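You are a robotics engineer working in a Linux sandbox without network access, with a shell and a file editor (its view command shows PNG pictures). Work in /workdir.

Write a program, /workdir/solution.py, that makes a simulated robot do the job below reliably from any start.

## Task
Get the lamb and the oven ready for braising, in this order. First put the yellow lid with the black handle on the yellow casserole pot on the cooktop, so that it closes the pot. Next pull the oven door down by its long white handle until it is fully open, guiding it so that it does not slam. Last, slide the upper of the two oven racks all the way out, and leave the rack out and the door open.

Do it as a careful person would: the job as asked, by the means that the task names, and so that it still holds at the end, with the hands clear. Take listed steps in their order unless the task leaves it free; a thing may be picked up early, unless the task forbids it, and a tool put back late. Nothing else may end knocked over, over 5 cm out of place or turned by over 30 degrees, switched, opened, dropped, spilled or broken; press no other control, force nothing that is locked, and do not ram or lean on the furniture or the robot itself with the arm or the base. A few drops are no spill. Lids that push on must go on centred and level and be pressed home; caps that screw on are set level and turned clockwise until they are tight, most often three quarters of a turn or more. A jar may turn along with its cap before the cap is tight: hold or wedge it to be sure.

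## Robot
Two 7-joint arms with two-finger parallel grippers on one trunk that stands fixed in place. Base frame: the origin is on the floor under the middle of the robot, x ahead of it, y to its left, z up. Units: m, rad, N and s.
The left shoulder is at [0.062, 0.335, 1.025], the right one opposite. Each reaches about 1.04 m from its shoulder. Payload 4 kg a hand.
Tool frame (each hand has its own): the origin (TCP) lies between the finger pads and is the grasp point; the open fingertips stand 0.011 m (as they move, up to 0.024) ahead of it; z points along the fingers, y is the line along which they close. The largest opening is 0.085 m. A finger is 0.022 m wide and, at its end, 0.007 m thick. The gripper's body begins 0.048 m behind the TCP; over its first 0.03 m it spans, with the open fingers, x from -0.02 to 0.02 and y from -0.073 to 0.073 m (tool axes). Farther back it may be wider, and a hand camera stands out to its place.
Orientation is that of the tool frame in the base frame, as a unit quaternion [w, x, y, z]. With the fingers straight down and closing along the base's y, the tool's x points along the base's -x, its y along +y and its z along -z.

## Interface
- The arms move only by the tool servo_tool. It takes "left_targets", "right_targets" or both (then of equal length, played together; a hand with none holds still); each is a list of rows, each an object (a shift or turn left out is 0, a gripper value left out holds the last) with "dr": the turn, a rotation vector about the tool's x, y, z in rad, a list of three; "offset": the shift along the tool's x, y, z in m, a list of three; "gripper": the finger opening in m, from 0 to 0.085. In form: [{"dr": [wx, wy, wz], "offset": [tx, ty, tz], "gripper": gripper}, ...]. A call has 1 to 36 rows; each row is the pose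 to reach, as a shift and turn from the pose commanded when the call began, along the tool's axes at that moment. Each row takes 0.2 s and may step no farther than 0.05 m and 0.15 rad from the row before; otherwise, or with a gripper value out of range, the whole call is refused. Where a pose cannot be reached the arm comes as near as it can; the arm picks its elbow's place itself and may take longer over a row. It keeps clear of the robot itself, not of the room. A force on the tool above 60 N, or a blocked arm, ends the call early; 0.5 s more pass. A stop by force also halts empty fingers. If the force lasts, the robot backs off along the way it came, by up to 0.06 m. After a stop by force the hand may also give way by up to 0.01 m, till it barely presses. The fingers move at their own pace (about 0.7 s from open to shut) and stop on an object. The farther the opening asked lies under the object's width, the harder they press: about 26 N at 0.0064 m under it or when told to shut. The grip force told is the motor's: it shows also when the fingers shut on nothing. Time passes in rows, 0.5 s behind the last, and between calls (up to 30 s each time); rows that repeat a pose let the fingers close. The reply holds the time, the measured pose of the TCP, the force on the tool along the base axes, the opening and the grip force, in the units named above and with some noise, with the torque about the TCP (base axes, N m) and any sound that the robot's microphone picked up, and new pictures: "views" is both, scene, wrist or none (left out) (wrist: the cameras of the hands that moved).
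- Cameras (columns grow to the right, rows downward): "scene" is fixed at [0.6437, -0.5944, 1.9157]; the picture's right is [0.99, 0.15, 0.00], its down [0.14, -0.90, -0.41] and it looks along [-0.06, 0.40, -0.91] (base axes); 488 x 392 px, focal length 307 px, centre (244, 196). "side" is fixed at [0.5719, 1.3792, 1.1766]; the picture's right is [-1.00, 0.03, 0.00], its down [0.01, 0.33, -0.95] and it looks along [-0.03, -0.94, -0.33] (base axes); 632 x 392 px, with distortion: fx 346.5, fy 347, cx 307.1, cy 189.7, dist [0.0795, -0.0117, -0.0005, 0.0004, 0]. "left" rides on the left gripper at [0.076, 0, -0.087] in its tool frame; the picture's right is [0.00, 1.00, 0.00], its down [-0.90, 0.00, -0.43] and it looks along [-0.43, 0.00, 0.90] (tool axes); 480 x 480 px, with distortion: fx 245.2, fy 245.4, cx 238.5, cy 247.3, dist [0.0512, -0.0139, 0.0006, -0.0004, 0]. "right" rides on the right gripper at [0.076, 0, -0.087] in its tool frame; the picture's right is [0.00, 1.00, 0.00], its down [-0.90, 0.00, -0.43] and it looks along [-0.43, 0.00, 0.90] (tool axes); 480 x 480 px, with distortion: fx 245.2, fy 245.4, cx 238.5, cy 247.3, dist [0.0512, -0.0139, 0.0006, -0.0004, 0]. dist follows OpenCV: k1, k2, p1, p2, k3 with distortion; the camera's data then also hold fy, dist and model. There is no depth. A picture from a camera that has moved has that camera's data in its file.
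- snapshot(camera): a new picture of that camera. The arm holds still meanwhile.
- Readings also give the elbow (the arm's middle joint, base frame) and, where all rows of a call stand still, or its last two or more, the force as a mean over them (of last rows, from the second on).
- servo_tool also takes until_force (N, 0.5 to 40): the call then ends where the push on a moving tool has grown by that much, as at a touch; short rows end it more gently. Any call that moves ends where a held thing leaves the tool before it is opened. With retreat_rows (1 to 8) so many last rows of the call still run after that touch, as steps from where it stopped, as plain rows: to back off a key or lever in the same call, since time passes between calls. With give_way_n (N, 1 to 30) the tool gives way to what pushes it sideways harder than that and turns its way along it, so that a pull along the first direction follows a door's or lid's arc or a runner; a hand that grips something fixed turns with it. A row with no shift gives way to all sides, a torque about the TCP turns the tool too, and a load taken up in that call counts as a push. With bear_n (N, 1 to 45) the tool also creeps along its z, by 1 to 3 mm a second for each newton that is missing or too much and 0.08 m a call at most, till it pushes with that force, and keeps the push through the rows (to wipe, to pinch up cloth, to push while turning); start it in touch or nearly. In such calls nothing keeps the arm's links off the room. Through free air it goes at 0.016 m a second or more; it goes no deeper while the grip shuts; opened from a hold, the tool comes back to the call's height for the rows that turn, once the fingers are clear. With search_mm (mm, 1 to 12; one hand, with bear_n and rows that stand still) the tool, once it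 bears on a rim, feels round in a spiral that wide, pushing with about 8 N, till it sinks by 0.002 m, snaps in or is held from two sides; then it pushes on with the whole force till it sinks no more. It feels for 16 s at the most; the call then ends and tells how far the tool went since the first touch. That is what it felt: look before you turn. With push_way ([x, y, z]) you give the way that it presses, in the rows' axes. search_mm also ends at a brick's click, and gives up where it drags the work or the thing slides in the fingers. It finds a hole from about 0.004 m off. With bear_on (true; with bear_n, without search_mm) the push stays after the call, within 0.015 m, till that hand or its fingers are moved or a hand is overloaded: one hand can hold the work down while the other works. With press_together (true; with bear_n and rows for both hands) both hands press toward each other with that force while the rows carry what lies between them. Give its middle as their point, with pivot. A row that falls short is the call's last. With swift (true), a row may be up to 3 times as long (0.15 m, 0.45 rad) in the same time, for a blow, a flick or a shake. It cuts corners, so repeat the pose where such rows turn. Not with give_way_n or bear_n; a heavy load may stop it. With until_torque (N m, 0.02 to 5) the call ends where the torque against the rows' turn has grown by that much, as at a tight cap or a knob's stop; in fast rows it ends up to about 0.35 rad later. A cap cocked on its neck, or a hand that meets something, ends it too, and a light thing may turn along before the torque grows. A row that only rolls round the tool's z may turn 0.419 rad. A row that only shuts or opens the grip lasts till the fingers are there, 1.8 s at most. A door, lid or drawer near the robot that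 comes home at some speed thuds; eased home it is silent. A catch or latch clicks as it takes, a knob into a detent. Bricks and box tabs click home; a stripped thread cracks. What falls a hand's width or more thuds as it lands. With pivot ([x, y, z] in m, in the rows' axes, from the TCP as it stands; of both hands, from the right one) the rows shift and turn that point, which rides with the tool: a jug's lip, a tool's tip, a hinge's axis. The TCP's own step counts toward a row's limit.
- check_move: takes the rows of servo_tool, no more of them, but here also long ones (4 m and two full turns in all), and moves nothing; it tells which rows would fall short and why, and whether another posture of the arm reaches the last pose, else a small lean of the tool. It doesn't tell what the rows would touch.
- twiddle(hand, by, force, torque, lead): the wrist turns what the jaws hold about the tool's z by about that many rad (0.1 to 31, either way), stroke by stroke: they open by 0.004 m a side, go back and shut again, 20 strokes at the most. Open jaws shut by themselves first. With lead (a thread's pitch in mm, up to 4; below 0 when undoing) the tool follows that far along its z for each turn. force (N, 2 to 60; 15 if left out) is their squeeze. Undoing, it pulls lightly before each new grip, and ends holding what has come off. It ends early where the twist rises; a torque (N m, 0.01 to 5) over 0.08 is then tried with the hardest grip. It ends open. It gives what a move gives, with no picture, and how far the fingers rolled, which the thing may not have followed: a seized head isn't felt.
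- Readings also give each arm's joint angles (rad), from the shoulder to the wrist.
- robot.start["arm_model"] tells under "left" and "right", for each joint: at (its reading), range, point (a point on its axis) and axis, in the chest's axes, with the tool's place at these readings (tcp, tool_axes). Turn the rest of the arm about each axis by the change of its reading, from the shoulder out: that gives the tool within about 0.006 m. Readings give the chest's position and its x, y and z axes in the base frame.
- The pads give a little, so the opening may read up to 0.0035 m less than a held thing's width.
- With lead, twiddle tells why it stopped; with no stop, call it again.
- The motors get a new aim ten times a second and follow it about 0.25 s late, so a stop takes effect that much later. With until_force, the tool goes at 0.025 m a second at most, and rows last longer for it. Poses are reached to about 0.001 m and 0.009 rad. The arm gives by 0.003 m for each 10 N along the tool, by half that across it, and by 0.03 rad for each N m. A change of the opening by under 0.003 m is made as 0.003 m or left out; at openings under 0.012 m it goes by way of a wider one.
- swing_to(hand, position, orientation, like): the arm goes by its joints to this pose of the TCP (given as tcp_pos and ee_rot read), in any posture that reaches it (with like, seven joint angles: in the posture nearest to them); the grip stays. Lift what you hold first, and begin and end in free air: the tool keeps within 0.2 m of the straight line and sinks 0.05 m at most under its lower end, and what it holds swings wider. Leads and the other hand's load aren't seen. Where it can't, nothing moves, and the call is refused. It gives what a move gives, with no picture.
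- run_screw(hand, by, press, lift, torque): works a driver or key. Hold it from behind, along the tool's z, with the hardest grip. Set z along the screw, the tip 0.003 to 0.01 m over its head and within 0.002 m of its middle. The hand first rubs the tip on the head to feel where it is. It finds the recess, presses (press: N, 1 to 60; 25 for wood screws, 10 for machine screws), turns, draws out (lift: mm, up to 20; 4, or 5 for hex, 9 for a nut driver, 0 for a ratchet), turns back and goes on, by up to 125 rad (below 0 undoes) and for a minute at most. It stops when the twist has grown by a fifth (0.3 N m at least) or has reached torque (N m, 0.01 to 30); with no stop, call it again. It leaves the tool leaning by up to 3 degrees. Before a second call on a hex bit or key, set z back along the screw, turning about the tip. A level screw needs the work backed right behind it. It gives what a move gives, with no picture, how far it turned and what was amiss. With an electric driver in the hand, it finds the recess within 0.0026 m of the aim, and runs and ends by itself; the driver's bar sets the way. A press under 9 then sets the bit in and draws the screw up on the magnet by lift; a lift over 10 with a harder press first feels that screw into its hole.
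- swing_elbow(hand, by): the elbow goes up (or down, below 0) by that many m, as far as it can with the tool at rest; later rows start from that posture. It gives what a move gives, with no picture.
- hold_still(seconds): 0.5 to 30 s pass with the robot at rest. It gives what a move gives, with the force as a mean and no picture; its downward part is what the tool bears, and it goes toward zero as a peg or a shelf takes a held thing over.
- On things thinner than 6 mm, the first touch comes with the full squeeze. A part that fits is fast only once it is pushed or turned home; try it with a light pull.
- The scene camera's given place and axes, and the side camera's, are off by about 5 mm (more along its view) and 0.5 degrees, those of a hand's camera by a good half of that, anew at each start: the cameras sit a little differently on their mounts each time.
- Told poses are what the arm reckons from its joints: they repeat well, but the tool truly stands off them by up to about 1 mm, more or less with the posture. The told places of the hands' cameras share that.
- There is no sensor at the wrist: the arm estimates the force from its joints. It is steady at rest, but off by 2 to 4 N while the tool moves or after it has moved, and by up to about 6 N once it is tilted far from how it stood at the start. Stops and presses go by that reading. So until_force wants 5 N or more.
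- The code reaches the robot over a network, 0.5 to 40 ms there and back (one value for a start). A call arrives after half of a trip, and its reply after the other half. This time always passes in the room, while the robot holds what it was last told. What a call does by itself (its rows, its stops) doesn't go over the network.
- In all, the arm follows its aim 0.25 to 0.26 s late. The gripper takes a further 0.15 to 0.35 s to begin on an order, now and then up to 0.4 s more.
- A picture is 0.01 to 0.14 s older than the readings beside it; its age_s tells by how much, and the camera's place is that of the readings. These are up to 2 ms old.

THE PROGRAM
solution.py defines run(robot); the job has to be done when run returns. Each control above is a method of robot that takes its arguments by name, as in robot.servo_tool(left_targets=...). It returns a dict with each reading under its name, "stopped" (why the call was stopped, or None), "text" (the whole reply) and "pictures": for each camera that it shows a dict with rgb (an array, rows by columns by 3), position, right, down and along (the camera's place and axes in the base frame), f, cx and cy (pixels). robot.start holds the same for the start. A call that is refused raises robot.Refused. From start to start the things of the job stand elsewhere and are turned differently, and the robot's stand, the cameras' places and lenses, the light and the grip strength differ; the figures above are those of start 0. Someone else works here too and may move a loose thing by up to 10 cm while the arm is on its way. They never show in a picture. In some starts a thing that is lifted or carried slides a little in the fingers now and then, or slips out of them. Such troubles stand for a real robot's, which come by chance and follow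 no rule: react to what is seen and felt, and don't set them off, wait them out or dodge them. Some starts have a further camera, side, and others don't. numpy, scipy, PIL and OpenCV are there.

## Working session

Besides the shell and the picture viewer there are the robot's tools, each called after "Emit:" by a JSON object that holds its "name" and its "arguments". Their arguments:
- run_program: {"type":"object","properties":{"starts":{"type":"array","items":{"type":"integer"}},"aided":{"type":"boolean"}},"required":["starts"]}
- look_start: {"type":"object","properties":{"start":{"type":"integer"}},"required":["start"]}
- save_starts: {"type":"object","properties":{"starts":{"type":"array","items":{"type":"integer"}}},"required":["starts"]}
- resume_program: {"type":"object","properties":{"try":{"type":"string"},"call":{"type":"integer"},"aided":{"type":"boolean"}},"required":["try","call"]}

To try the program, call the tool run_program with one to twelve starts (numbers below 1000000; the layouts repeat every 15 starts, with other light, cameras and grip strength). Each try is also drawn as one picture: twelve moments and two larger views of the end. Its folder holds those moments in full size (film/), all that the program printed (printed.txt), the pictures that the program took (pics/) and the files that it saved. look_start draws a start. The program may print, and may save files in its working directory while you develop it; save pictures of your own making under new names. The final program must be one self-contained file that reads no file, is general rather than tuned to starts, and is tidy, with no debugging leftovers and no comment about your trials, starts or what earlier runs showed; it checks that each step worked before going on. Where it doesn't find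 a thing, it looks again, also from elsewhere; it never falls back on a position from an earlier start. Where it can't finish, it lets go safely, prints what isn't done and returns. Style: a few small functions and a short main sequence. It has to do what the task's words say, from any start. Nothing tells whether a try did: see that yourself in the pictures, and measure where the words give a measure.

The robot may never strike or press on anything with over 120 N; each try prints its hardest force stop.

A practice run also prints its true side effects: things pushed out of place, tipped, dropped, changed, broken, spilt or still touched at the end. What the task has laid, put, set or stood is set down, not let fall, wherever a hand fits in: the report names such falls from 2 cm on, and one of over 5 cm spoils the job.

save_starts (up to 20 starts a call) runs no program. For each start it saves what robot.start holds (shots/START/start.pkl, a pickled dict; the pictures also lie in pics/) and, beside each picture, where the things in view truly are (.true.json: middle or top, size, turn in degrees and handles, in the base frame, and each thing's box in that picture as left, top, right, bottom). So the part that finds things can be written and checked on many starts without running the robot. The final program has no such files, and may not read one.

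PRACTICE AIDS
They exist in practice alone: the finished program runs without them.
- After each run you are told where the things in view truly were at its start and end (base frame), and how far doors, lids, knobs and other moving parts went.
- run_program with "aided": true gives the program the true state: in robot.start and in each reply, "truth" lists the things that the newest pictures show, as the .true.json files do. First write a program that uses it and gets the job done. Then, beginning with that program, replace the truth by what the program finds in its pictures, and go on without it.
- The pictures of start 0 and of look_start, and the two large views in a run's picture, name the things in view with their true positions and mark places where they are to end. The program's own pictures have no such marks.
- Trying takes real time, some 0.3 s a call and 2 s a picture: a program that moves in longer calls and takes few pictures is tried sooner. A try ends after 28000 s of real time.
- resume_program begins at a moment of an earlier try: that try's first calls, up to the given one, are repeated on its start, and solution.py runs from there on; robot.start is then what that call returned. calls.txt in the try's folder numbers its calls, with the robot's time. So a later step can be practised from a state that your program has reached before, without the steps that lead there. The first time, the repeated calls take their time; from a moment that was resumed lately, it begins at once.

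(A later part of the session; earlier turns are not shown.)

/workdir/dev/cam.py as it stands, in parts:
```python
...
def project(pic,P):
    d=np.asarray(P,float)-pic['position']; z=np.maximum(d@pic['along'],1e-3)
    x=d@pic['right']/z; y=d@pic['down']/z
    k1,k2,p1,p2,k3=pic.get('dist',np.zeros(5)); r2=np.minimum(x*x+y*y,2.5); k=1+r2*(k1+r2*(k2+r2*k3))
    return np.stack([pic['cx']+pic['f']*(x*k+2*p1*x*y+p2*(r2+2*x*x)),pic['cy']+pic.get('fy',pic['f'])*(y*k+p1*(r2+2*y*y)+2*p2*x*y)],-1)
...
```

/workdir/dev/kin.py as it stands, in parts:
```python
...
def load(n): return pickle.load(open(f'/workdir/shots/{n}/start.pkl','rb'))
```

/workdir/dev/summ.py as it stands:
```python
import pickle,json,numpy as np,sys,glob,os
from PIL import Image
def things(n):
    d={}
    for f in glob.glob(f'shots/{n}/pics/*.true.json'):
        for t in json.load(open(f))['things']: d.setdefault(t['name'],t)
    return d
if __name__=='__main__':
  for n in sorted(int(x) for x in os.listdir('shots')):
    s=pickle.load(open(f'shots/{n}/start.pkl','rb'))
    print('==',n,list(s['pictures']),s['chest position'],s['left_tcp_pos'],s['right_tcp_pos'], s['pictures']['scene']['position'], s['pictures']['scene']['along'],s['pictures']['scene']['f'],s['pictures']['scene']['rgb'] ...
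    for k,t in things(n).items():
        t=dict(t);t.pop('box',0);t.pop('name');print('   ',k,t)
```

Emit:
{"name": "save_starts", "arguments": {"starts": [55,56,57,58,59,60,61,62,63,64,65,66,67,68,69,70,71,72,73,74]}}

```text
shots/55: start.pkl, pics/000_scene.true.json, pics/000_right.true.json, pics/000_left.true.json, pics/000_side.true.json
shots/56: start.pkl, pics/000_scene.true.json, pics/000_right.true.json, pics/000_left.true.json, pics/000_side.true.json
shots/57: start.pkl, pics/000_scene.true.json, pics/000_right.true.json, pics/000_left.true.json, pics/000_side.true.json
shots/58: start.pkl, pics/000_scene.true.json, pics/000_right.true.json, pics/000_left.true.json, pics/000_side.true.json
shots/59: start.pkl, pics/000_scene.true.json, pics/000_right.true.json, pics/000_left.true.json, pics/000_side.true.json
shots/60: start.pkl, pics/000_scene.true.json, pics/000_right.true.json, pics/000_left.true.json, pics/000_side.true.json
shots/61: start.pkl, pics/000_scene.true.json, pics/000_right.true.json, pics/000_left.true.json, pics/000_side.true.json
shots/62: start.pkl, pics/000_scene.true.json, pics/000_right.true.json, pics/000_left.true.json, pics/000_side.true.json
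shots/63: start.pkl, pics/000_scene.true.json, pics/000_right.true.json, pics/000_left.true.json, pics/000_side.true.json
shots/64: start.pkl, pics/000_scene.true.json, pics/000_right.true.json, pics/000_left.true.json, pics/000_side.true.json
shots/65: start.pkl, pics/000_scene.true.json, pics/000_right.true.json, pics/000_left.true.json, pics/000_side.true.json
shots/66: start.pkl, pics/000_scene.true.json, pics/000_right.true.json, pics/000_left.true.json, pics/000_side.true.json
shots/67: start.pkl, pics/000_scene.true.json, pics/000_right.true.json, pics/000_left.true.json, pics/000_side.true.json
shots/68: start.pkl, pics/000_scene.true.json, pics/000_right.true.json, pics/000_left.true.json, pics/000_side.true.json
shots/69: start.pkl, pics/000_scene.true.json, pics/000_right.true.json, pics/000_left.true.json, pics/000_side.true.json
shots/70: start.pkl, pics/000_scene.true.json, pics/000_right.true.json, pics/000_left.true.json, pics/000_side.true.json
shots/71: start.pkl, pics/000_scene.true.json, pics/000_right.true.json, pics/000_left.true.json, pics/000_side.true.json
shots/72: start.pkl, pics/000_scene.true.json, pics/000_right.true.json, pics/000_left.true.json, pics/000_side.true.json
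shots/73: start.pkl, pics/000_scene.true.json, pics/000_right.true.json, pics/000_left.true.json, pics/000_side.true.json
shots/74: start.pkl, pics/000_scene.true.json, pics/000_right.true.json, pics/000_left.true.json, pics/000_side.true.json
```

```bash
cd /workdir; python3 dev/summ.py | grep -A3 -E "^== (15|16|17|30|31|45) " | cut -c1-220;  python3 dev/summ.py | grep "^==" | grep -vc side; python3 - <<'E'
from PIL import Image
for cam in ['scene','right']:
    W=Image.new('RGB',(10*200,6*200))
    for n in range(15,75):
        im=Image.open(f'/workdir/shots/{n}/pics/000_{cam}.png')
        im.thumbnail((200,200)); W.paste(im,(((n-15)%10)*200,((n-15)//10)*200))
    W.save(f'/workdir/dev/m_{cam}.png')
E
```

```text
== 15 ['scene', 'right', 'left', 'side'] [-0.0, 0.0, 1.025] [0.3304, 0.1793, 1.2173] [0.3491, -0.1397, 1.1835] [ 0.5165 -0.2481  2.0103] [ 0.026  -0.009  -0.9996] 318.0 (392, 488, 3)
    casserole lid {'centre': [0.435, -0.354, 0.952], 'size': [0.284, 0.208, 0.074], 'yaw': 27.0, 'tilt': 0, 'foot_top_z': [0.915, 0.988], 'handles': [[0.435, -0.354, 0.983]]}
    casserole pot {'centre': [0.922, -0.38, 0.97], 'size': [0.313, 0.202, 0.11], 'yaw': -150.0, 'tilt': 0, 'foot_top_z': [0.915, 1.025], 'handles': [[1.05, -0.306, 1.012], [0.795, -0.453, 1.012]]}
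    oven door {'centre': [0.834, 0.057, 0.516], 'handles': [[0.784, 0.107, 0.745]], 'moves': 'turns', 'axis': [-0.71, -0.71, 0.0], 'pivot': [0.824, 0.067, 0.239], 'now': -0.0, 'shut_open': [0.0, 88.0]}
--
== 16 ['scene', 'right', 'left', 'side'] [-0.0003, 0.0, 1.0247] [0.3269, 0.1865, 1.2124] [0.3656, -0.0889, 1.1835] [ 0.5258 -0.605   1.9938] [ 0.0169  0.3197 -0.9474] 338.8 (392, 488, 3)
    casserole lid {'centre': [0.302, -0.441, 0.952], 'size': [0.284, 0.208, 0.074], 'yaw': 33.0, 'tilt': 0, 'foot_top_z': [0.915, 0.988], 'handles': [[0.302, -0.441, 0.983]]}
    casserole pot {'centre': [0.958, -0.345, 0.97], 'size': [0.313, 0.202, 0.11], 'yaw': -150.0, 'tilt': 0, 'foot_top_z': [0.915, 1.025], 'handles': [[1.085, -0.271, 1.012], [0.83, -0.418, 1.012]]}
    oven door {'centre': [0.869, 0.092, 0.516], 'handles': [[0.819, 0.142, 0.745]], 'moves': 'turns', 'axis': [-0.71, -0.71, 0.0], 'pivot': [0.859, 0.103, 0.239], 'now': -0.0, 'shut_open': [0.0, 88.0]}
--
== 17 ['scene', 'right', 'left', 'side'] [0.0001, -0.0001, 1.0249] [0.387, 0.2481, 1.1838] [0.3555, -0.1233, 1.2231] [0.7603 0.1872 1.974 ] [-0.0723 -0.3084 -0.9485] 313.7 (392, 488, 3)
    casserole lid {'centre': [0.444, -0.477, 0.952], 'size': [0.284, 0.208, 0.074], 'yaw': 148.0, 'tilt': 0, 'foot_top_z': [0.915, 0.988], 'handles': [[0.444, -0.477, 0.983]]}
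    casserole pot {'centre': [0.958, -0.345, 0.97], 'size': [0.313, 0.202, 0.11], 'yaw': -150.0, 'tilt': 0, 'foot_top_z': [0.915, 1.025], 'handles': [[1.085, -0.271, 1.012], [0.83, -0.418, 1.012]]}
    oven door {'centre': [0.869, 0.092, 0.516], 'handles': [[0.819, 0.142, 0.745]], 'moves': 'turns', 'axis': [-0.71, -0.71, 0.0], 'pivot': [0.859, 0.103, 0.239], 'now': -0.0, 'shut_open': [0.0, 88.0]}
--
== 30 ['scene', 'right', 'left', 'side'] [0.0, 0.0001, 1.0247] [0.3361, 0.1687, 1.1833] [0.3562, -0.1219, 1.1828] [0.8765 0.1207 1.9277] [-0.2752 -0.3096 -0.9102] 365.0 (392, 488, 3)
    casserole lid {'centre': [0.435, -0.354, 0.952], 'size': [0.284, 0.208, 0.074], 'yaw': 27.0, 'tilt': 0, 'foot_top_z': [0.915, 0.988], 'handles': [[0.435, -0.354, 0.983]]}
    casserole pot {'centre': [0.922, -0.38, 0.97], 'size': [0.313, 0.202, 0.11], 'yaw': -150.0, 'tilt': 0, 'foot_top_z': [0.915, 1.025], 'handles': [[1.05, -0.306, 1.012], [0.795, -0.453, 1.012]]}
    oven door {'centre': [0.834, 0.057, 0.516], 'handles': [[0.784, 0.107, 0.745]], 'moves': 'turns', 'axis': [-0.71, -0.71, 0.0], 'pivot': [0.824, 0.067, 0.239], 'now': -0.0, 'shut_open': [0.0, 88.0]}
--
== 31 ['scene', 'right', 'left', 'side'] [0.0001, 0.0001, 1.0249] [0.3971, 0.2312, 1.1833] [0.3659, -0.0874, 1.1842] [0.6337 0.0763 2.0352] [ 0.0389 -0.2295 -0.9725] 275.1 (392, 488, 3)
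    casserole lid {'centre': [0.302, -0.441, 0.952], 'size': [0.284, 0.208, 0.074], 'yaw': 33.0, 'tilt': 0, 'foot_top_z': [0.915, 0.988], 'handles': [[0.302, -0.441, 0.983]]}
    casserole pot {'centre': [0.958, -0.345, 0.97], 'size': [0.313, 0.202, 0.11], 'yaw': -150.0, 'tilt': 0, 'foot_top_z': [0.915, 1.025], 'handles': [[1.085, -0.271, 1.012], [0.83, -0.418, 1.012]]}
    oven door {'centre': [0.869, 0.092, 0.516], 'handles': [[0.819, 0.142, 0.745]], 'moves': 'turns', 'axis': [-0.71, -0.71, 0.0], 'pivot': [0.859, 0.103, 0.239], 'now': -0.0, 'shut_open': [0.0, 88.0]}
--
== 45 ['scene', 'right', 'left', 'side'] [-0.0001, 0.0001, 1.0247] [0.3483, 0.1442, 1.1831] [0.354, -0.1273, 1.2205] [ 0.5707 -0.452   1.9711] [ 0.0402  0.2163 -0.9755] 390.4 (392, 488, 3)
    casserole lid {'centre': [0.435, -0.354, 0.952], 'size': [0.284, 0.208, 0.074], 'yaw': 27.0, 'tilt': 0, 'foot_top_z': [0.915, 0.988], 'handles': [[0.435, -0.354, 0.983]]}
    casserole pot {'centre': [0.922, -0.38, 0.97], 'size': [0.313, 0.202, 0.11], 'yaw': -150.0, 'tilt': 0, 'foot_top_z': [0.915, 1.025], 'handles': [[1.05, -0.306, 1.012], [0.795, -0.453, 1.012]]}
    oven door {'centre': [0.834, 0.057, 0.516], 'handles': [[0.784, 0.107, 0.745]], 'moves': 'turns', 'axis': [-0.71, -0.71, 0.0], 'pivot': [0.824, 0.067, 0.239], 'now': -0.0, 'shut_open': [0.0, 88.0]}
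0
```

View /workdir/dev/m_scene.png

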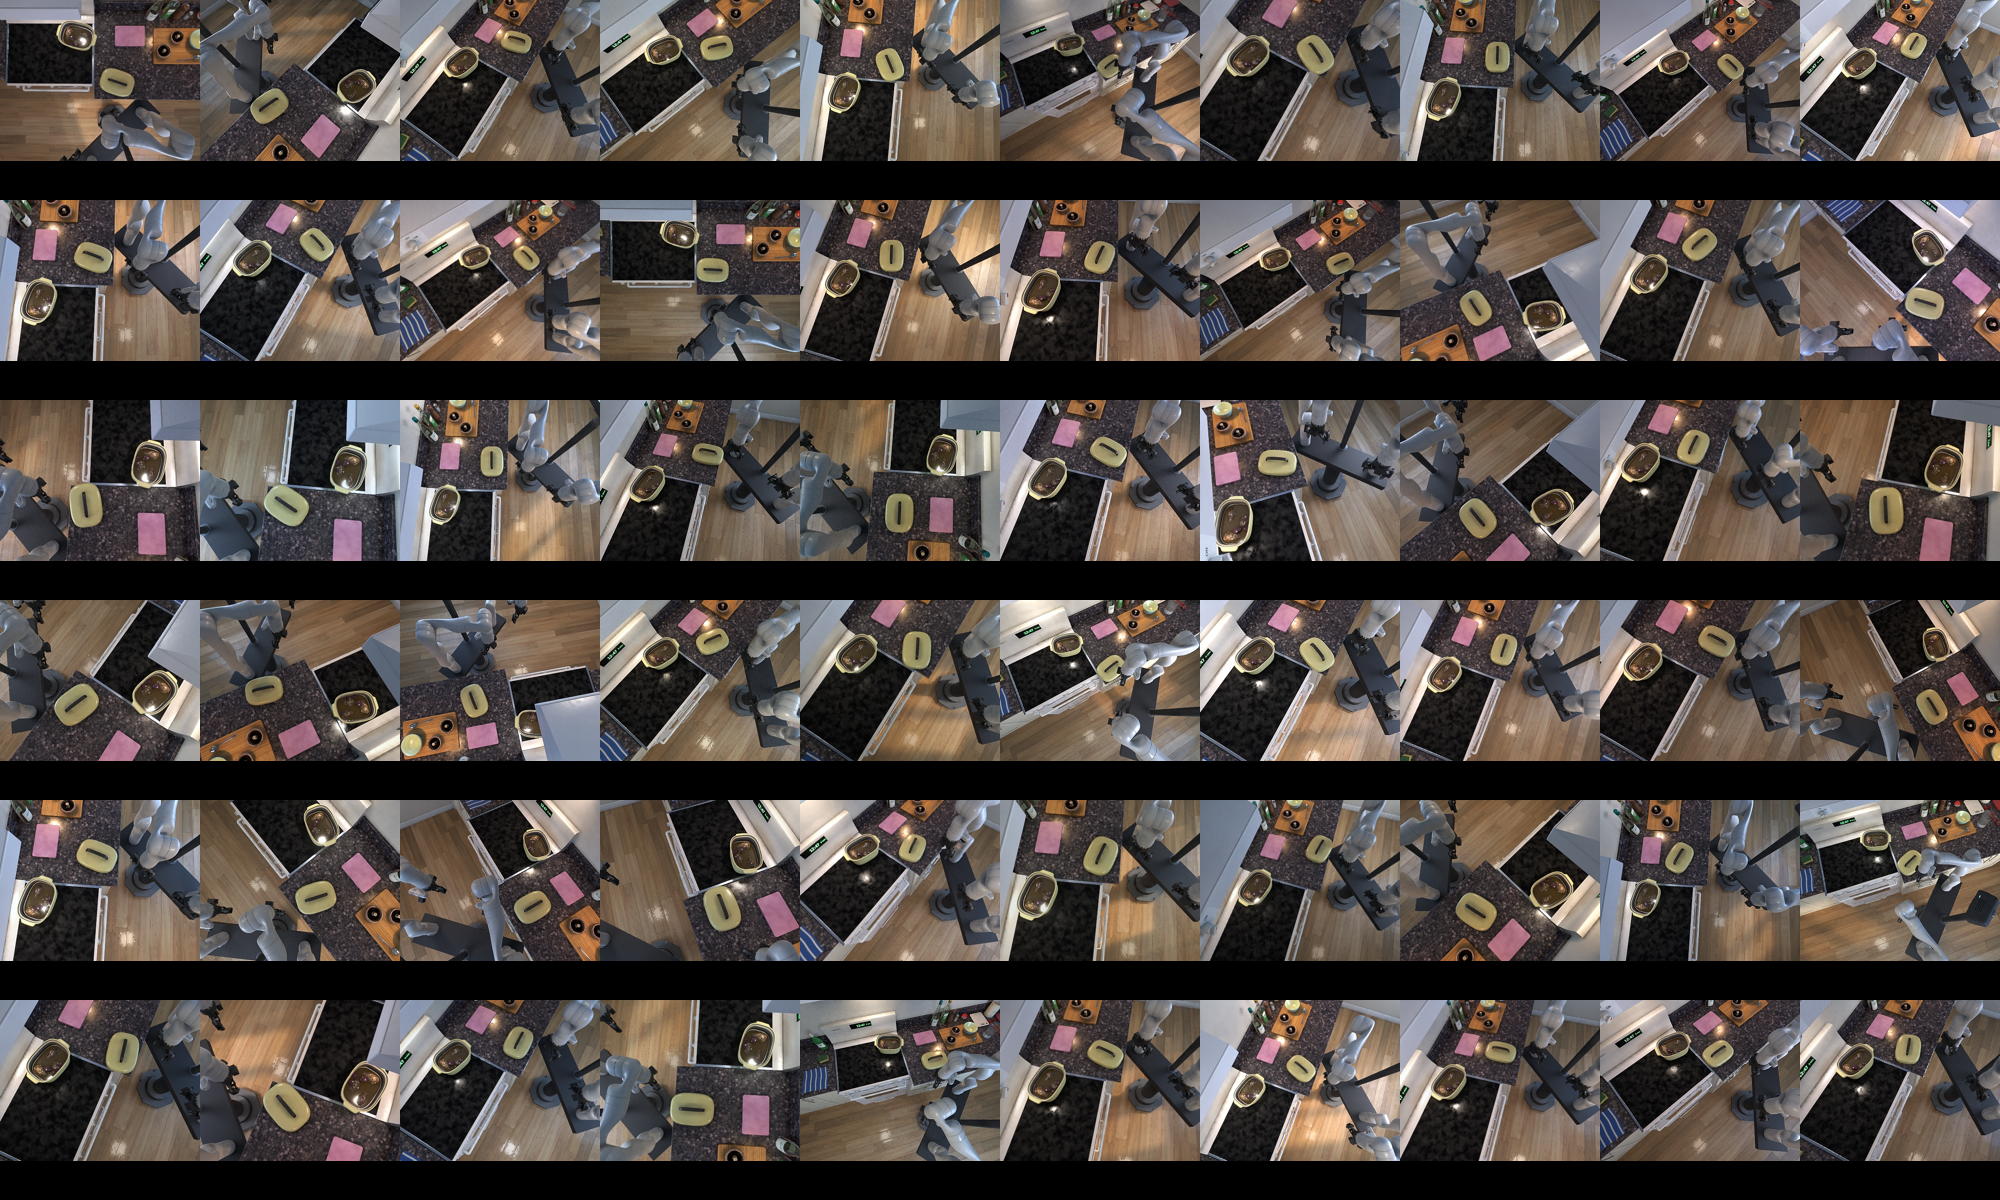

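View /workdir/dev/m_right.png

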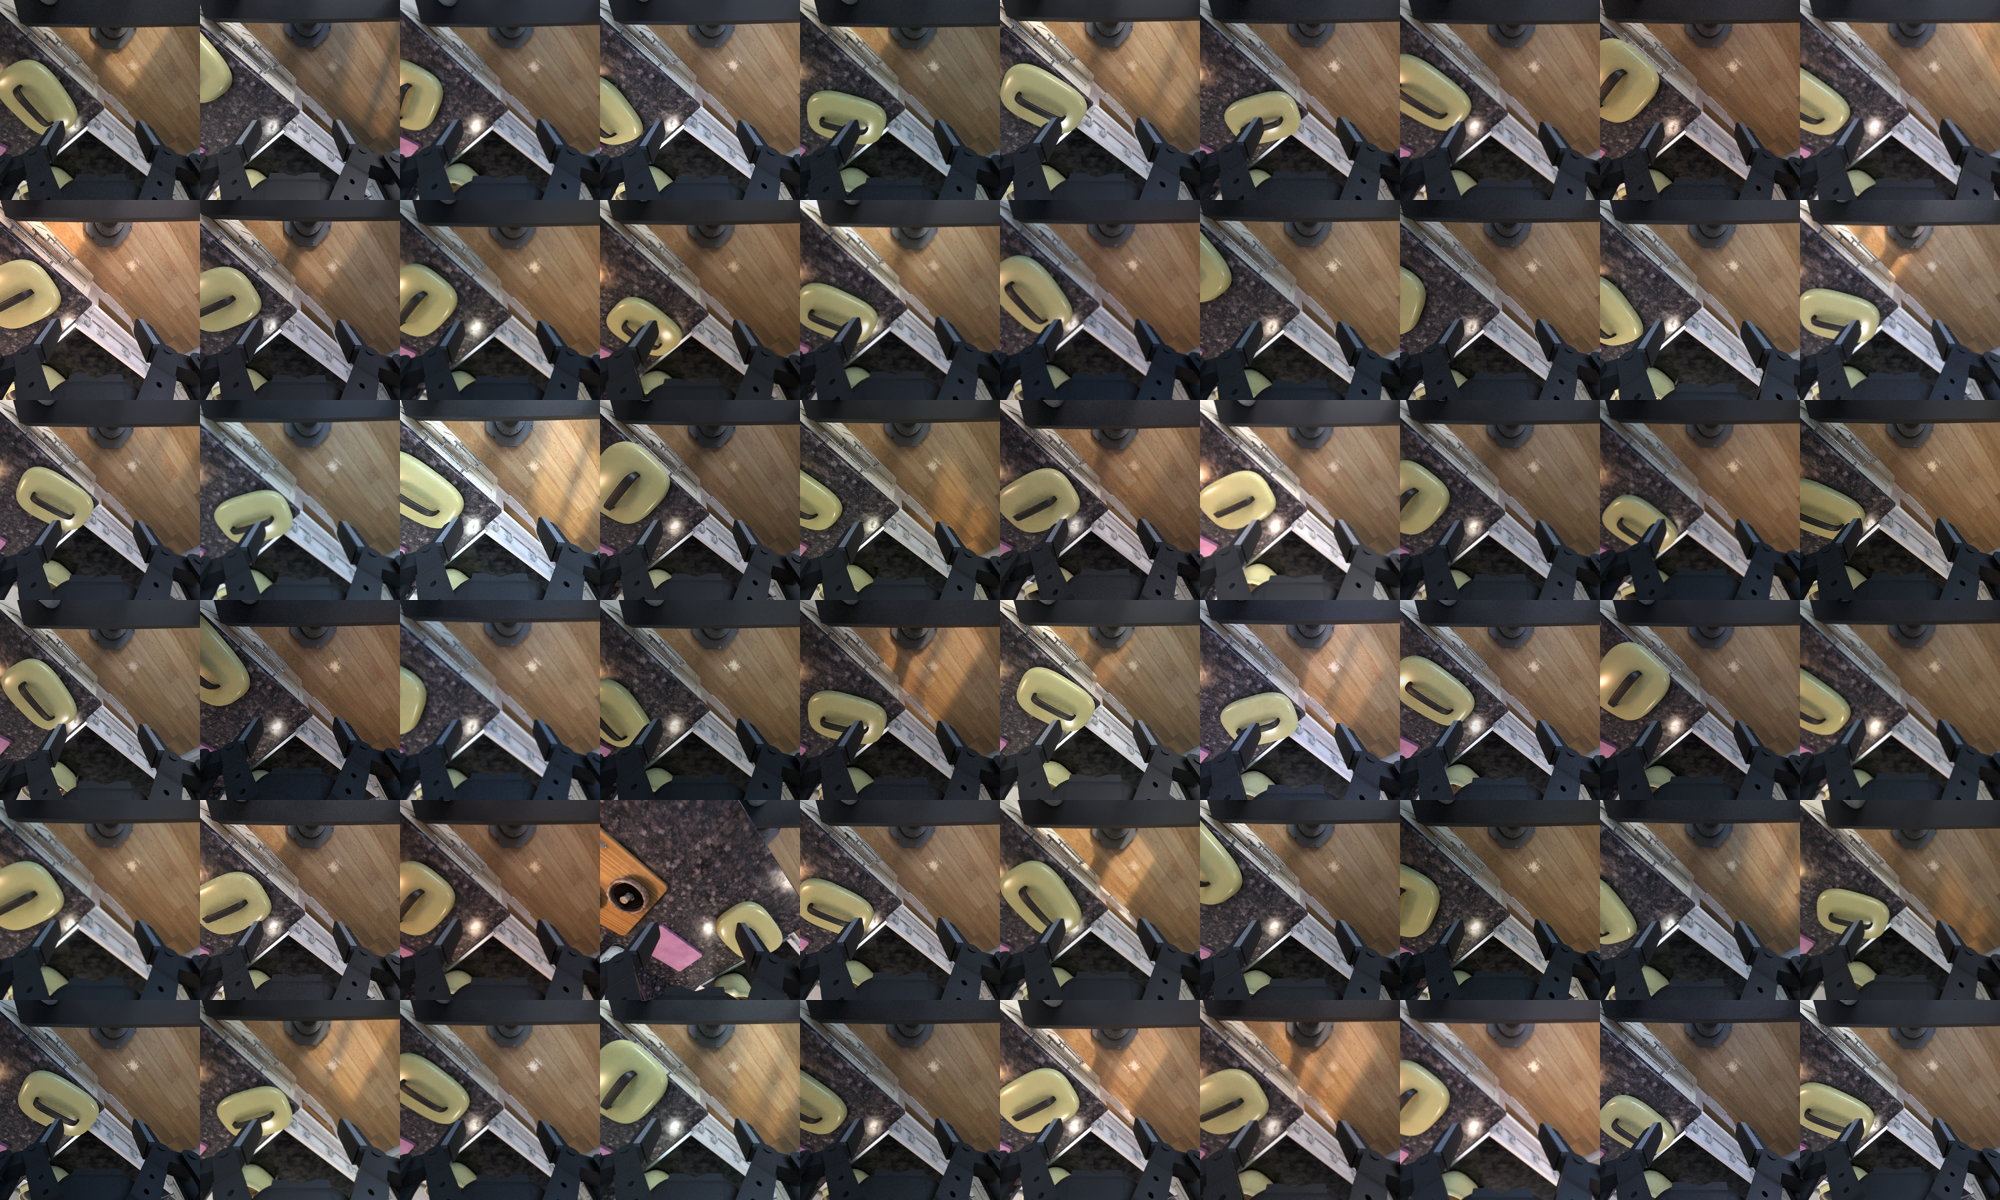

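```bash
cd /workdir; ls dev runs; python3 - <<'E'
import sys; sys.path.insert(0,'/workdir/dev')
from cam import *; from summ import things; import pickle
np.set_printoptions(precision=3,suppress=True,linewidth=200)
P=[]
for n in range(75):
    s=pickle.load(open(f'shots/{n}/start.pkl','rb')); P.append(s['left_tcp_pos']+s['right_tcp_pos']+s['left_joint angles']+s['right_joint angles'])
P=np.array(P); print(P.min(0)); print(P.max(0)); print(P[58])
rows={k:[] for k in ('lid','floor','glass','white','counter')}
for n in range(75):
    s=pickle.load(open(f'shots/{n}/start.pkl','rb')); t=things(n); pic=s['pictures']['scene']; im=cv2.blur(pic['rgb'],(3,3)).astype(float)
    l=t['casserole lid']; y=np.radians(l['yaw']); d=np.array([np.cos(y),np.sin(y),0]); e=np.array([-d[1],d[0],0])
    piv=np.array(t['oven door']['pivot'])*[1,1,0]; a=np.array([1,1,0])/2**.5; nn=np.array([-1,1,0])/2**.5
    def med(pts):
        uv=np.round(project(pic,pts)).astype(int); ok=(uv>=0).all(1)&(uv<[488,392]).all(1)
        return np.median(im[uv[ok,1],uv[ok,0]],0) if ok.any() else np.full(3,np.nan)
    rows['lid'].append(med([l['centre']+d*i+e*j for i in np.linspace(-.1,.1,7) for j in (-.06,-.045,.045,.06)]))
    rows['floor'].append(med([piv+a*i+nn*j for i in np.linspace(-.3,.2,7) for j in (.3,.4,.5)]))
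    rows['glass'].append(med([piv+a*i-nn*j+[0,0,.915] for i in np.linspace(-.3,.0,7) for j in (.05,.1,.15)]))
for k in ('lid','floor','glass'):
    c=np.array(rows[k]); c=c[~np.isnan(c[:,0])]
    print(k,'G',np.percentile(c[:,1],[0,5,50,95,100]),'R/G',np.percentile(c[:,0]/c[:,1],[0,5,50,95,100]),'B/G',np.percentile(c[:,2]/c[:,1],[0,5,50,95,100]))
E
```

```text
dev:
a.png
base.py
cam.py
e1.py
e2.py
e3.py
e4.py
e5.py
e6.py
e7.py
k1.py
k2.py
kin.py
m_left.png
m_right.png
m_scene.png
m_side.png
mont.py
srs.py
summ.py

runs:
002_start0
003_start0
004_start0
005_start0
006_start0
007_start6
008_start6
009_start0
010_start2
011_start2
012_start2
[ 0.313  0.129  1.183  0.338 -0.542  1.183 -0.876 -0.471 -1.566  1.171 -0.002  1.721  2.318 -0.098  0.031 -0.134  1.087 -0.058  1.723 -2.414]
[ 0.398  0.26   1.252  0.368 -0.075  1.223  2.34   0.332  1.424  1.435  0.485  1.951  2.93   0.675  0.222  0.639  1.388  0.019  1.866  2.609]
[ 0.383  0.254  1.184  0.339 -0.542  1.183 -0.862  0.332 -1.555  1.34   0.34   1.784  2.524 -0.098  0.093  0.639  1.337 -0.058  1.73  -2.414]
lid G [117.  126.9 148.  176.6 185. ] R/G [0.96  1.025 1.076 1.14  1.195] B/G [0.638 0.657 0.701 0.74  0.785]
floor G [ 82.   91.7 108.  146.5 175. ] R/G [1.067 1.145 1.214 1.314 1.341] B/G [0.696 0.711 0.808 0.87  0.895]
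glass G [15.  18.  22.  29.3 34. ] R/G [0.895 0.957 1.053 1.161 1.2  ] B/G [0.864 0.909 1.    1.097 1.136]
```

```bash
cd /workdir; ls; ls dev runs; cat dev/base.py; cat dev/e2.py; cat dev/e6.py; cat dev/e7.py
```

```text
dev
pics
runs
shots
solution.py
start0
dev:
a.png
base.py
cam.py
e1.py
e2.py
e3.py
e4.py
e5.py
e6.py
e7.py
k1.py
k2.py
kin.py
m_left.png
m_right.png
m_scene.png
m_side.png
mont.py
srs.py
summ.py

runs:
002_start0
003_start0
004_start0
005_start0
006_start0
007_start6
008_start6
009_start0
010_start2
011_start2
012_start2
import numpy as np, pickle, time
from scipy.spatial.transform import Rotation as Rot
np.set_printoptions(precision=4,suppress=True,linewidth=200)
UP=np.array([0,0,1.])
def unit(v): v=np.asarray(v,float); return v/np.linalg.norm(v)
def rot(axis,a):
    x,y,z=axis; K=np.array([[0,-z,y],[z,0,-x],[-y,x,0]]); return np.eye(3)+np.sin(a)*K+(1-np.cos(a))*K@K
def frame(z,x):
    z=unit(z); x=unit(x-z*np.dot(x,z)); return np.column_stack([x,np.cross(z,x),z])
def q2R(q): return Rot.from_quat(q,scalar_first=True).as_matrix()
def R2q(R): return Rot.from_matrix(R).as_quat(scalar_first=True).tolist()
def rv(R): return Rot.from_matrix(R).as_rotvec()
CAMP=np.array([0.076,0,-0.087]); CAMR=np.array([[0,1,0],[-0.9023,0,-0.4312],[-0.4312,0,0.9023]]).T
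def lookpose(eye,target,xhint):
    al=unit(np.array(target)-eye); dn=unit(-np.array(xhint)+al*np.dot(xhint,al)); rt=np.cross(dn,al)
    R=np.column_stack([rt,dn,al])@CAMR.T; R=Rot.from_matrix(R).as_matrix()
    return eye-R@CAMP,R
SHOTS=[]
class Hand:
    def __init__(s,robot,name):
        s.robot=robot;s.name=name;s.take(robot.start); s.cp,s.cR=s.p,s.R
    def take(s,r):
        n=s.name; s.r=r; s.p=np.array(r[n+'_tcp_pos']); s.R=q2R(r[n+'_ee_rot']); s.q=np.array(r[n+'_joint angles'])
        s.F=np.array(r[n+'_contact_force']); s.T=np.array(r[n+'_torque']); s.op=r[n+'_opening']
        return r
    def log(s,tag=''):
        print(f'{tag} t={s.r["time_s"]} p={s.p} z={s.R[:,2]} F={s.F} T={s.T} op={s.op} gf={s.r[s.name+"_grasp_force"]} q={s.q} stop={s.r["stopped"]}', [l for l in s.r['text'].split('\n') if not l.startswith(('left_','right_','chest','time_s'))])
    def rows(s,poses,grip=None,**kw):
        rows=[dict(offset=(s.cR.T@(p-s.cp)).tolist(),dr=rv(s.cR.T@R).tolist()) for p,R in poses]
        if grip is not None: rows[0]['gripper']=grip
        r=s.take(s.robot.servo_tool(**{s.name+'_targets':rows},**kw))
        if r['stopped'] or kw.get('give_way_n') or kw.get('bear_n'): s.cp,s.cR=s.p,s.R
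        else: s.cp,s.cR=poses[-1]
        return r
    def move(s,p,R=None,step=0.04,ang=0.12,grip=None,**kw):
        R=s.cR if R is None else R; p=np.array(p,float); w=rv(s.cR.T@R)
        n=int(max(1,np.ceil(np.linalg.norm(p-s.cp)/step),np.ceil(np.linalg.norm(w)/ang)))
        poses=[(s.cp+(p-s.cp)*k/n,s.cR@Rot.from_rotvec(w*k/n).as_matrix()) for k in range(1,n+1)]
        for i in range(0,n,36):
            r=s.rows(poses[i:i+36],grip,**kw)
            if r['stopped']: break
        return r
    def grip(s,g): return s.rows([(s.cp,s.cR)],g)
    def swing(s,p,R,like=None):
        kw={} if like is None else dict(like=[float(x) for x in like])
        r=s.take(s.robot.swing_to(hand=s.name,position=[float(x) for x in p],orientation=R2q(R),**kw)); s.cp,s.cR=s.p,s.R
        return r
    def snap(s,cam=None,tag=''):
        cam=cam or s.name; r=s.robot.snapshot(camera=cam)
        SHOTS.append(dict(tag=tag,cam=cam,pic=r['pictures'][cam],truth=r.get('truth'),p=s.p,R=s.R,q=s.q))
        pickle.dump(SHOTS,open('shots.pkl','wb'))
        return r
def thing(r,name):
    t=r['truth']; t=t['things'] if isinstance(t,dict) else t
    return next((x for x in t if x['name']==name),None)
def run(robot):
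    L=Hand(robot,'left')
    d=thing(robot.start,'oven door'); piv=np.array(d['pivot']); a=-unit(d['axis']); n=np.cross(UP,a); h=np.array(d['handles'][0])
    r0,o0=(h-piv)@UP,(h-piv)@n
    def pose(th,ph,sa=-0.09,sg=1):
        t=np.radians(th); u=UP*np.cos(t)+n*np.sin(t); w=n*np.cos(t)-UP*np.sin(t)
        f=np.radians(ph); z=-UP*np.cos(f)-n*np.sin(f)
        return piv+r0*u+o0*w+sa*a,frame(z,sg*a)
    ph=lambda th: 45+15*th/70
    def ang(tag):
        r=L.snap('side',tag); print('   door',thing(r,'oven door')['now'])
    p,R=pose(0,ph(0))
    L.swing(p-R[:,2]*0.12,R,like=[0.2,1.07,0,1.5,-1.9,0.5,0.7]); L.log('pre')
    L.grip(0.05)
    L.move(p,R,step=0.02,until_force=10); L.log('at'); L.snap(tag='at'); ang('at')
    L.grip(0); L.log('gripped')
    th=0
    for goal in (3,6,10,15,20,30,40,50,60,65,70):
        ths=np.linspace(th,goal,int(np.ceil((goal-th)/1.5))+1)[1:]; th=goal
        r=L.rows([pose(t,ph(t)) for t in ths])
        t=np.radians(th); u=UP*np.cos(t)+n*np.sin(t); w=n*np.cos(t)-UP*np.sin(t)
        e=L.p-pose(th,ph(th))[0]
        L.log(f'pull {goal}'); print('    err u,w,a',e@u,e@w,e@a,' F',L.F@u,L.F@w,L.F@a)
        if r['stopped']: break
        ang(f'held{goal}')
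    L.snap(tag='end')
def lean(az,tilt):
    d=np.array([np.cos(az),np.sin(az),0]); return frame(d*np.sin(tilt)-UP*np.cos(tilt),d*np.cos(tilt)+UP*np.sin(tilt))
def run(robot):
    L=Hand(robot,'left');H=Hand(robot,'right')
    lid=thing(robot.start,'casserole lid'); pot=thing(robot.start,'casserole pot')
    paz=np.radians(pot['yaw']+180); laz=paz+(np.radians(lid['yaw'])-paz+np.pi/2)%np.pi-np.pi/2
    h=np.array(lid['handles'][0]); pc=np.array(pot['centre'])
    d=thing(robot.start,'oven door'); piv=np.array(d['pivot']); a=-unit(d['axis']); n=np.cross(UP,a)
    L.move(L.cp+[0.1,0.05,0],lean(np.radians(90),0)); L.move([0.6,0.2,1.2],lean(np.radians(-45),0));L.move([0.6,0.2,1.2],lean(np.radians(-45),1.2)); L.log('L'); L.snap(tag='Lsurvey')
    H.move(H.cp,lean(np.radians(100),0)); H.move(h+UP*0.2,lean(laz,0)); H.log('over'); H.snap(tag='over20')
    H.move(h+UP*0.1); H.snap(tag='over10')
    H.move(h,step=0.02); H.snap(tag='at'); H.log('at')
    H.grip(0); H.log('grip'); H.snap(tag='grip')
    H.move(h+UP*0.02,step=0.01); H.log('lift')
    st=piv*[1,1,0]-a*0.53-n*0.18+UP*h[2]
    H.move(st+UP*0.02,lean(paz,0),step=0.03); H.log('stage')
    H.move(st-UP*0.01,step=0.005,until_force=8); H.log('down')
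    H.grip(0.06); r=H.snap(tag='staged'); print(thing(r,'casserole lid'))
    H.move(st+UP*0.1); H.move(st+UP*0.1,lean(paz,np.radians(62))); H.log('tilted'); H.snap(tag='tilt10')
    H.move(st,step=0.02,until_force=8); H.log('at2'); H.snap(tag='at2')
    H.grip(0); H.log('grip2'); H.snap(tag='grip2')
    H.move(H.cp+UP*0.13,step=0.02); H.log('lift2'); r=H.snap(tag='lift2'); print(thing(r,'casserole lid'))
    L.snap(tag='Llift')
    top=np.r_[pc[:2],H.cp[2]]
    H.move(top,step=0.03); H.log('above'); r=H.snap(tag='above'); print(thing(r,'casserole lid')); L.snap(tag='Labove')
    H.move(top-UP*0.05,step=0.005,until_force=8); H.log('down'); r=H.snap(tag='down'); print(thing(r,'casserole lid'))
    H.grip(0.06); r=H.snap(tag='let'); print(thing(r,'casserole lid')); L.snap(tag='Llet')
    H.move(H.cp-H.cR[:,2]*0.05+UP*0.04); H.move(H.cp-H.cR[:,2]*0.1+UP*0.04); H.log('back'); r=H.snap(tag='back'); print(thing(r,'casserole lid'))
    H.snap('scene',tag='scene')
def lean(az,tilt):
    d=np.array([np.cos(az),np.sin(az),0]); return frame(d*np.sin(tilt)-UP*np.cos(tilt),d*np.cos(tilt)+UP*np.sin(tilt))
def run(robot):
    H=Hand(robot,'right')
    def lid():
        return thing(robot.snapshot(camera='right'),'casserole lid')
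    H.move(H.cp+UP*0.06)
    for tilt,dx,dz in [(60,-0.012,0.008),(60,-0.015,0.008),(60,-0.018,0.008),(60,-0.021,0.008),(60,-0.015,0.005),(60,-0.015,0.011),(60,-0.018,0.011),(55,-0.013,0.008),(55,-0.016,0.008),(50,-0.012,0.007),(50,-0.008,0.003)]:
        l=lid(); az=np.radians(l['yaw']+180); d=np.array([np.cos(az),np.sin(az),0]); h=np.array(l['handles'][0])
        p=h+d*dx+UP*dz
        H.move(p+UP*0.06,lean(az,np.radians(tilt))); H.move(p,step=0.02); H.grip(0); op=H.op
        def rep(tag):
            l=lid(); e=np.array(l['handles'][0])-H.p; print(f'  {tag} along {e@d:.4f} up {e[2]:.4f} tilt {l["tilt"]} op {H.op} F {H.F}')
        print(tilt,dx,dz); rep('grip')
        H.move(H.cp+UP*0.06,step=0.01); rep('lift')
        H.move(H.cp+d*0.05,step=0.02);H.move(H.cp-d*0.05,step=0.02); rep('moved')
        H.move(p,step=0.01); H.grip(0.06); H.move(H.cp+UP*0.06)
```

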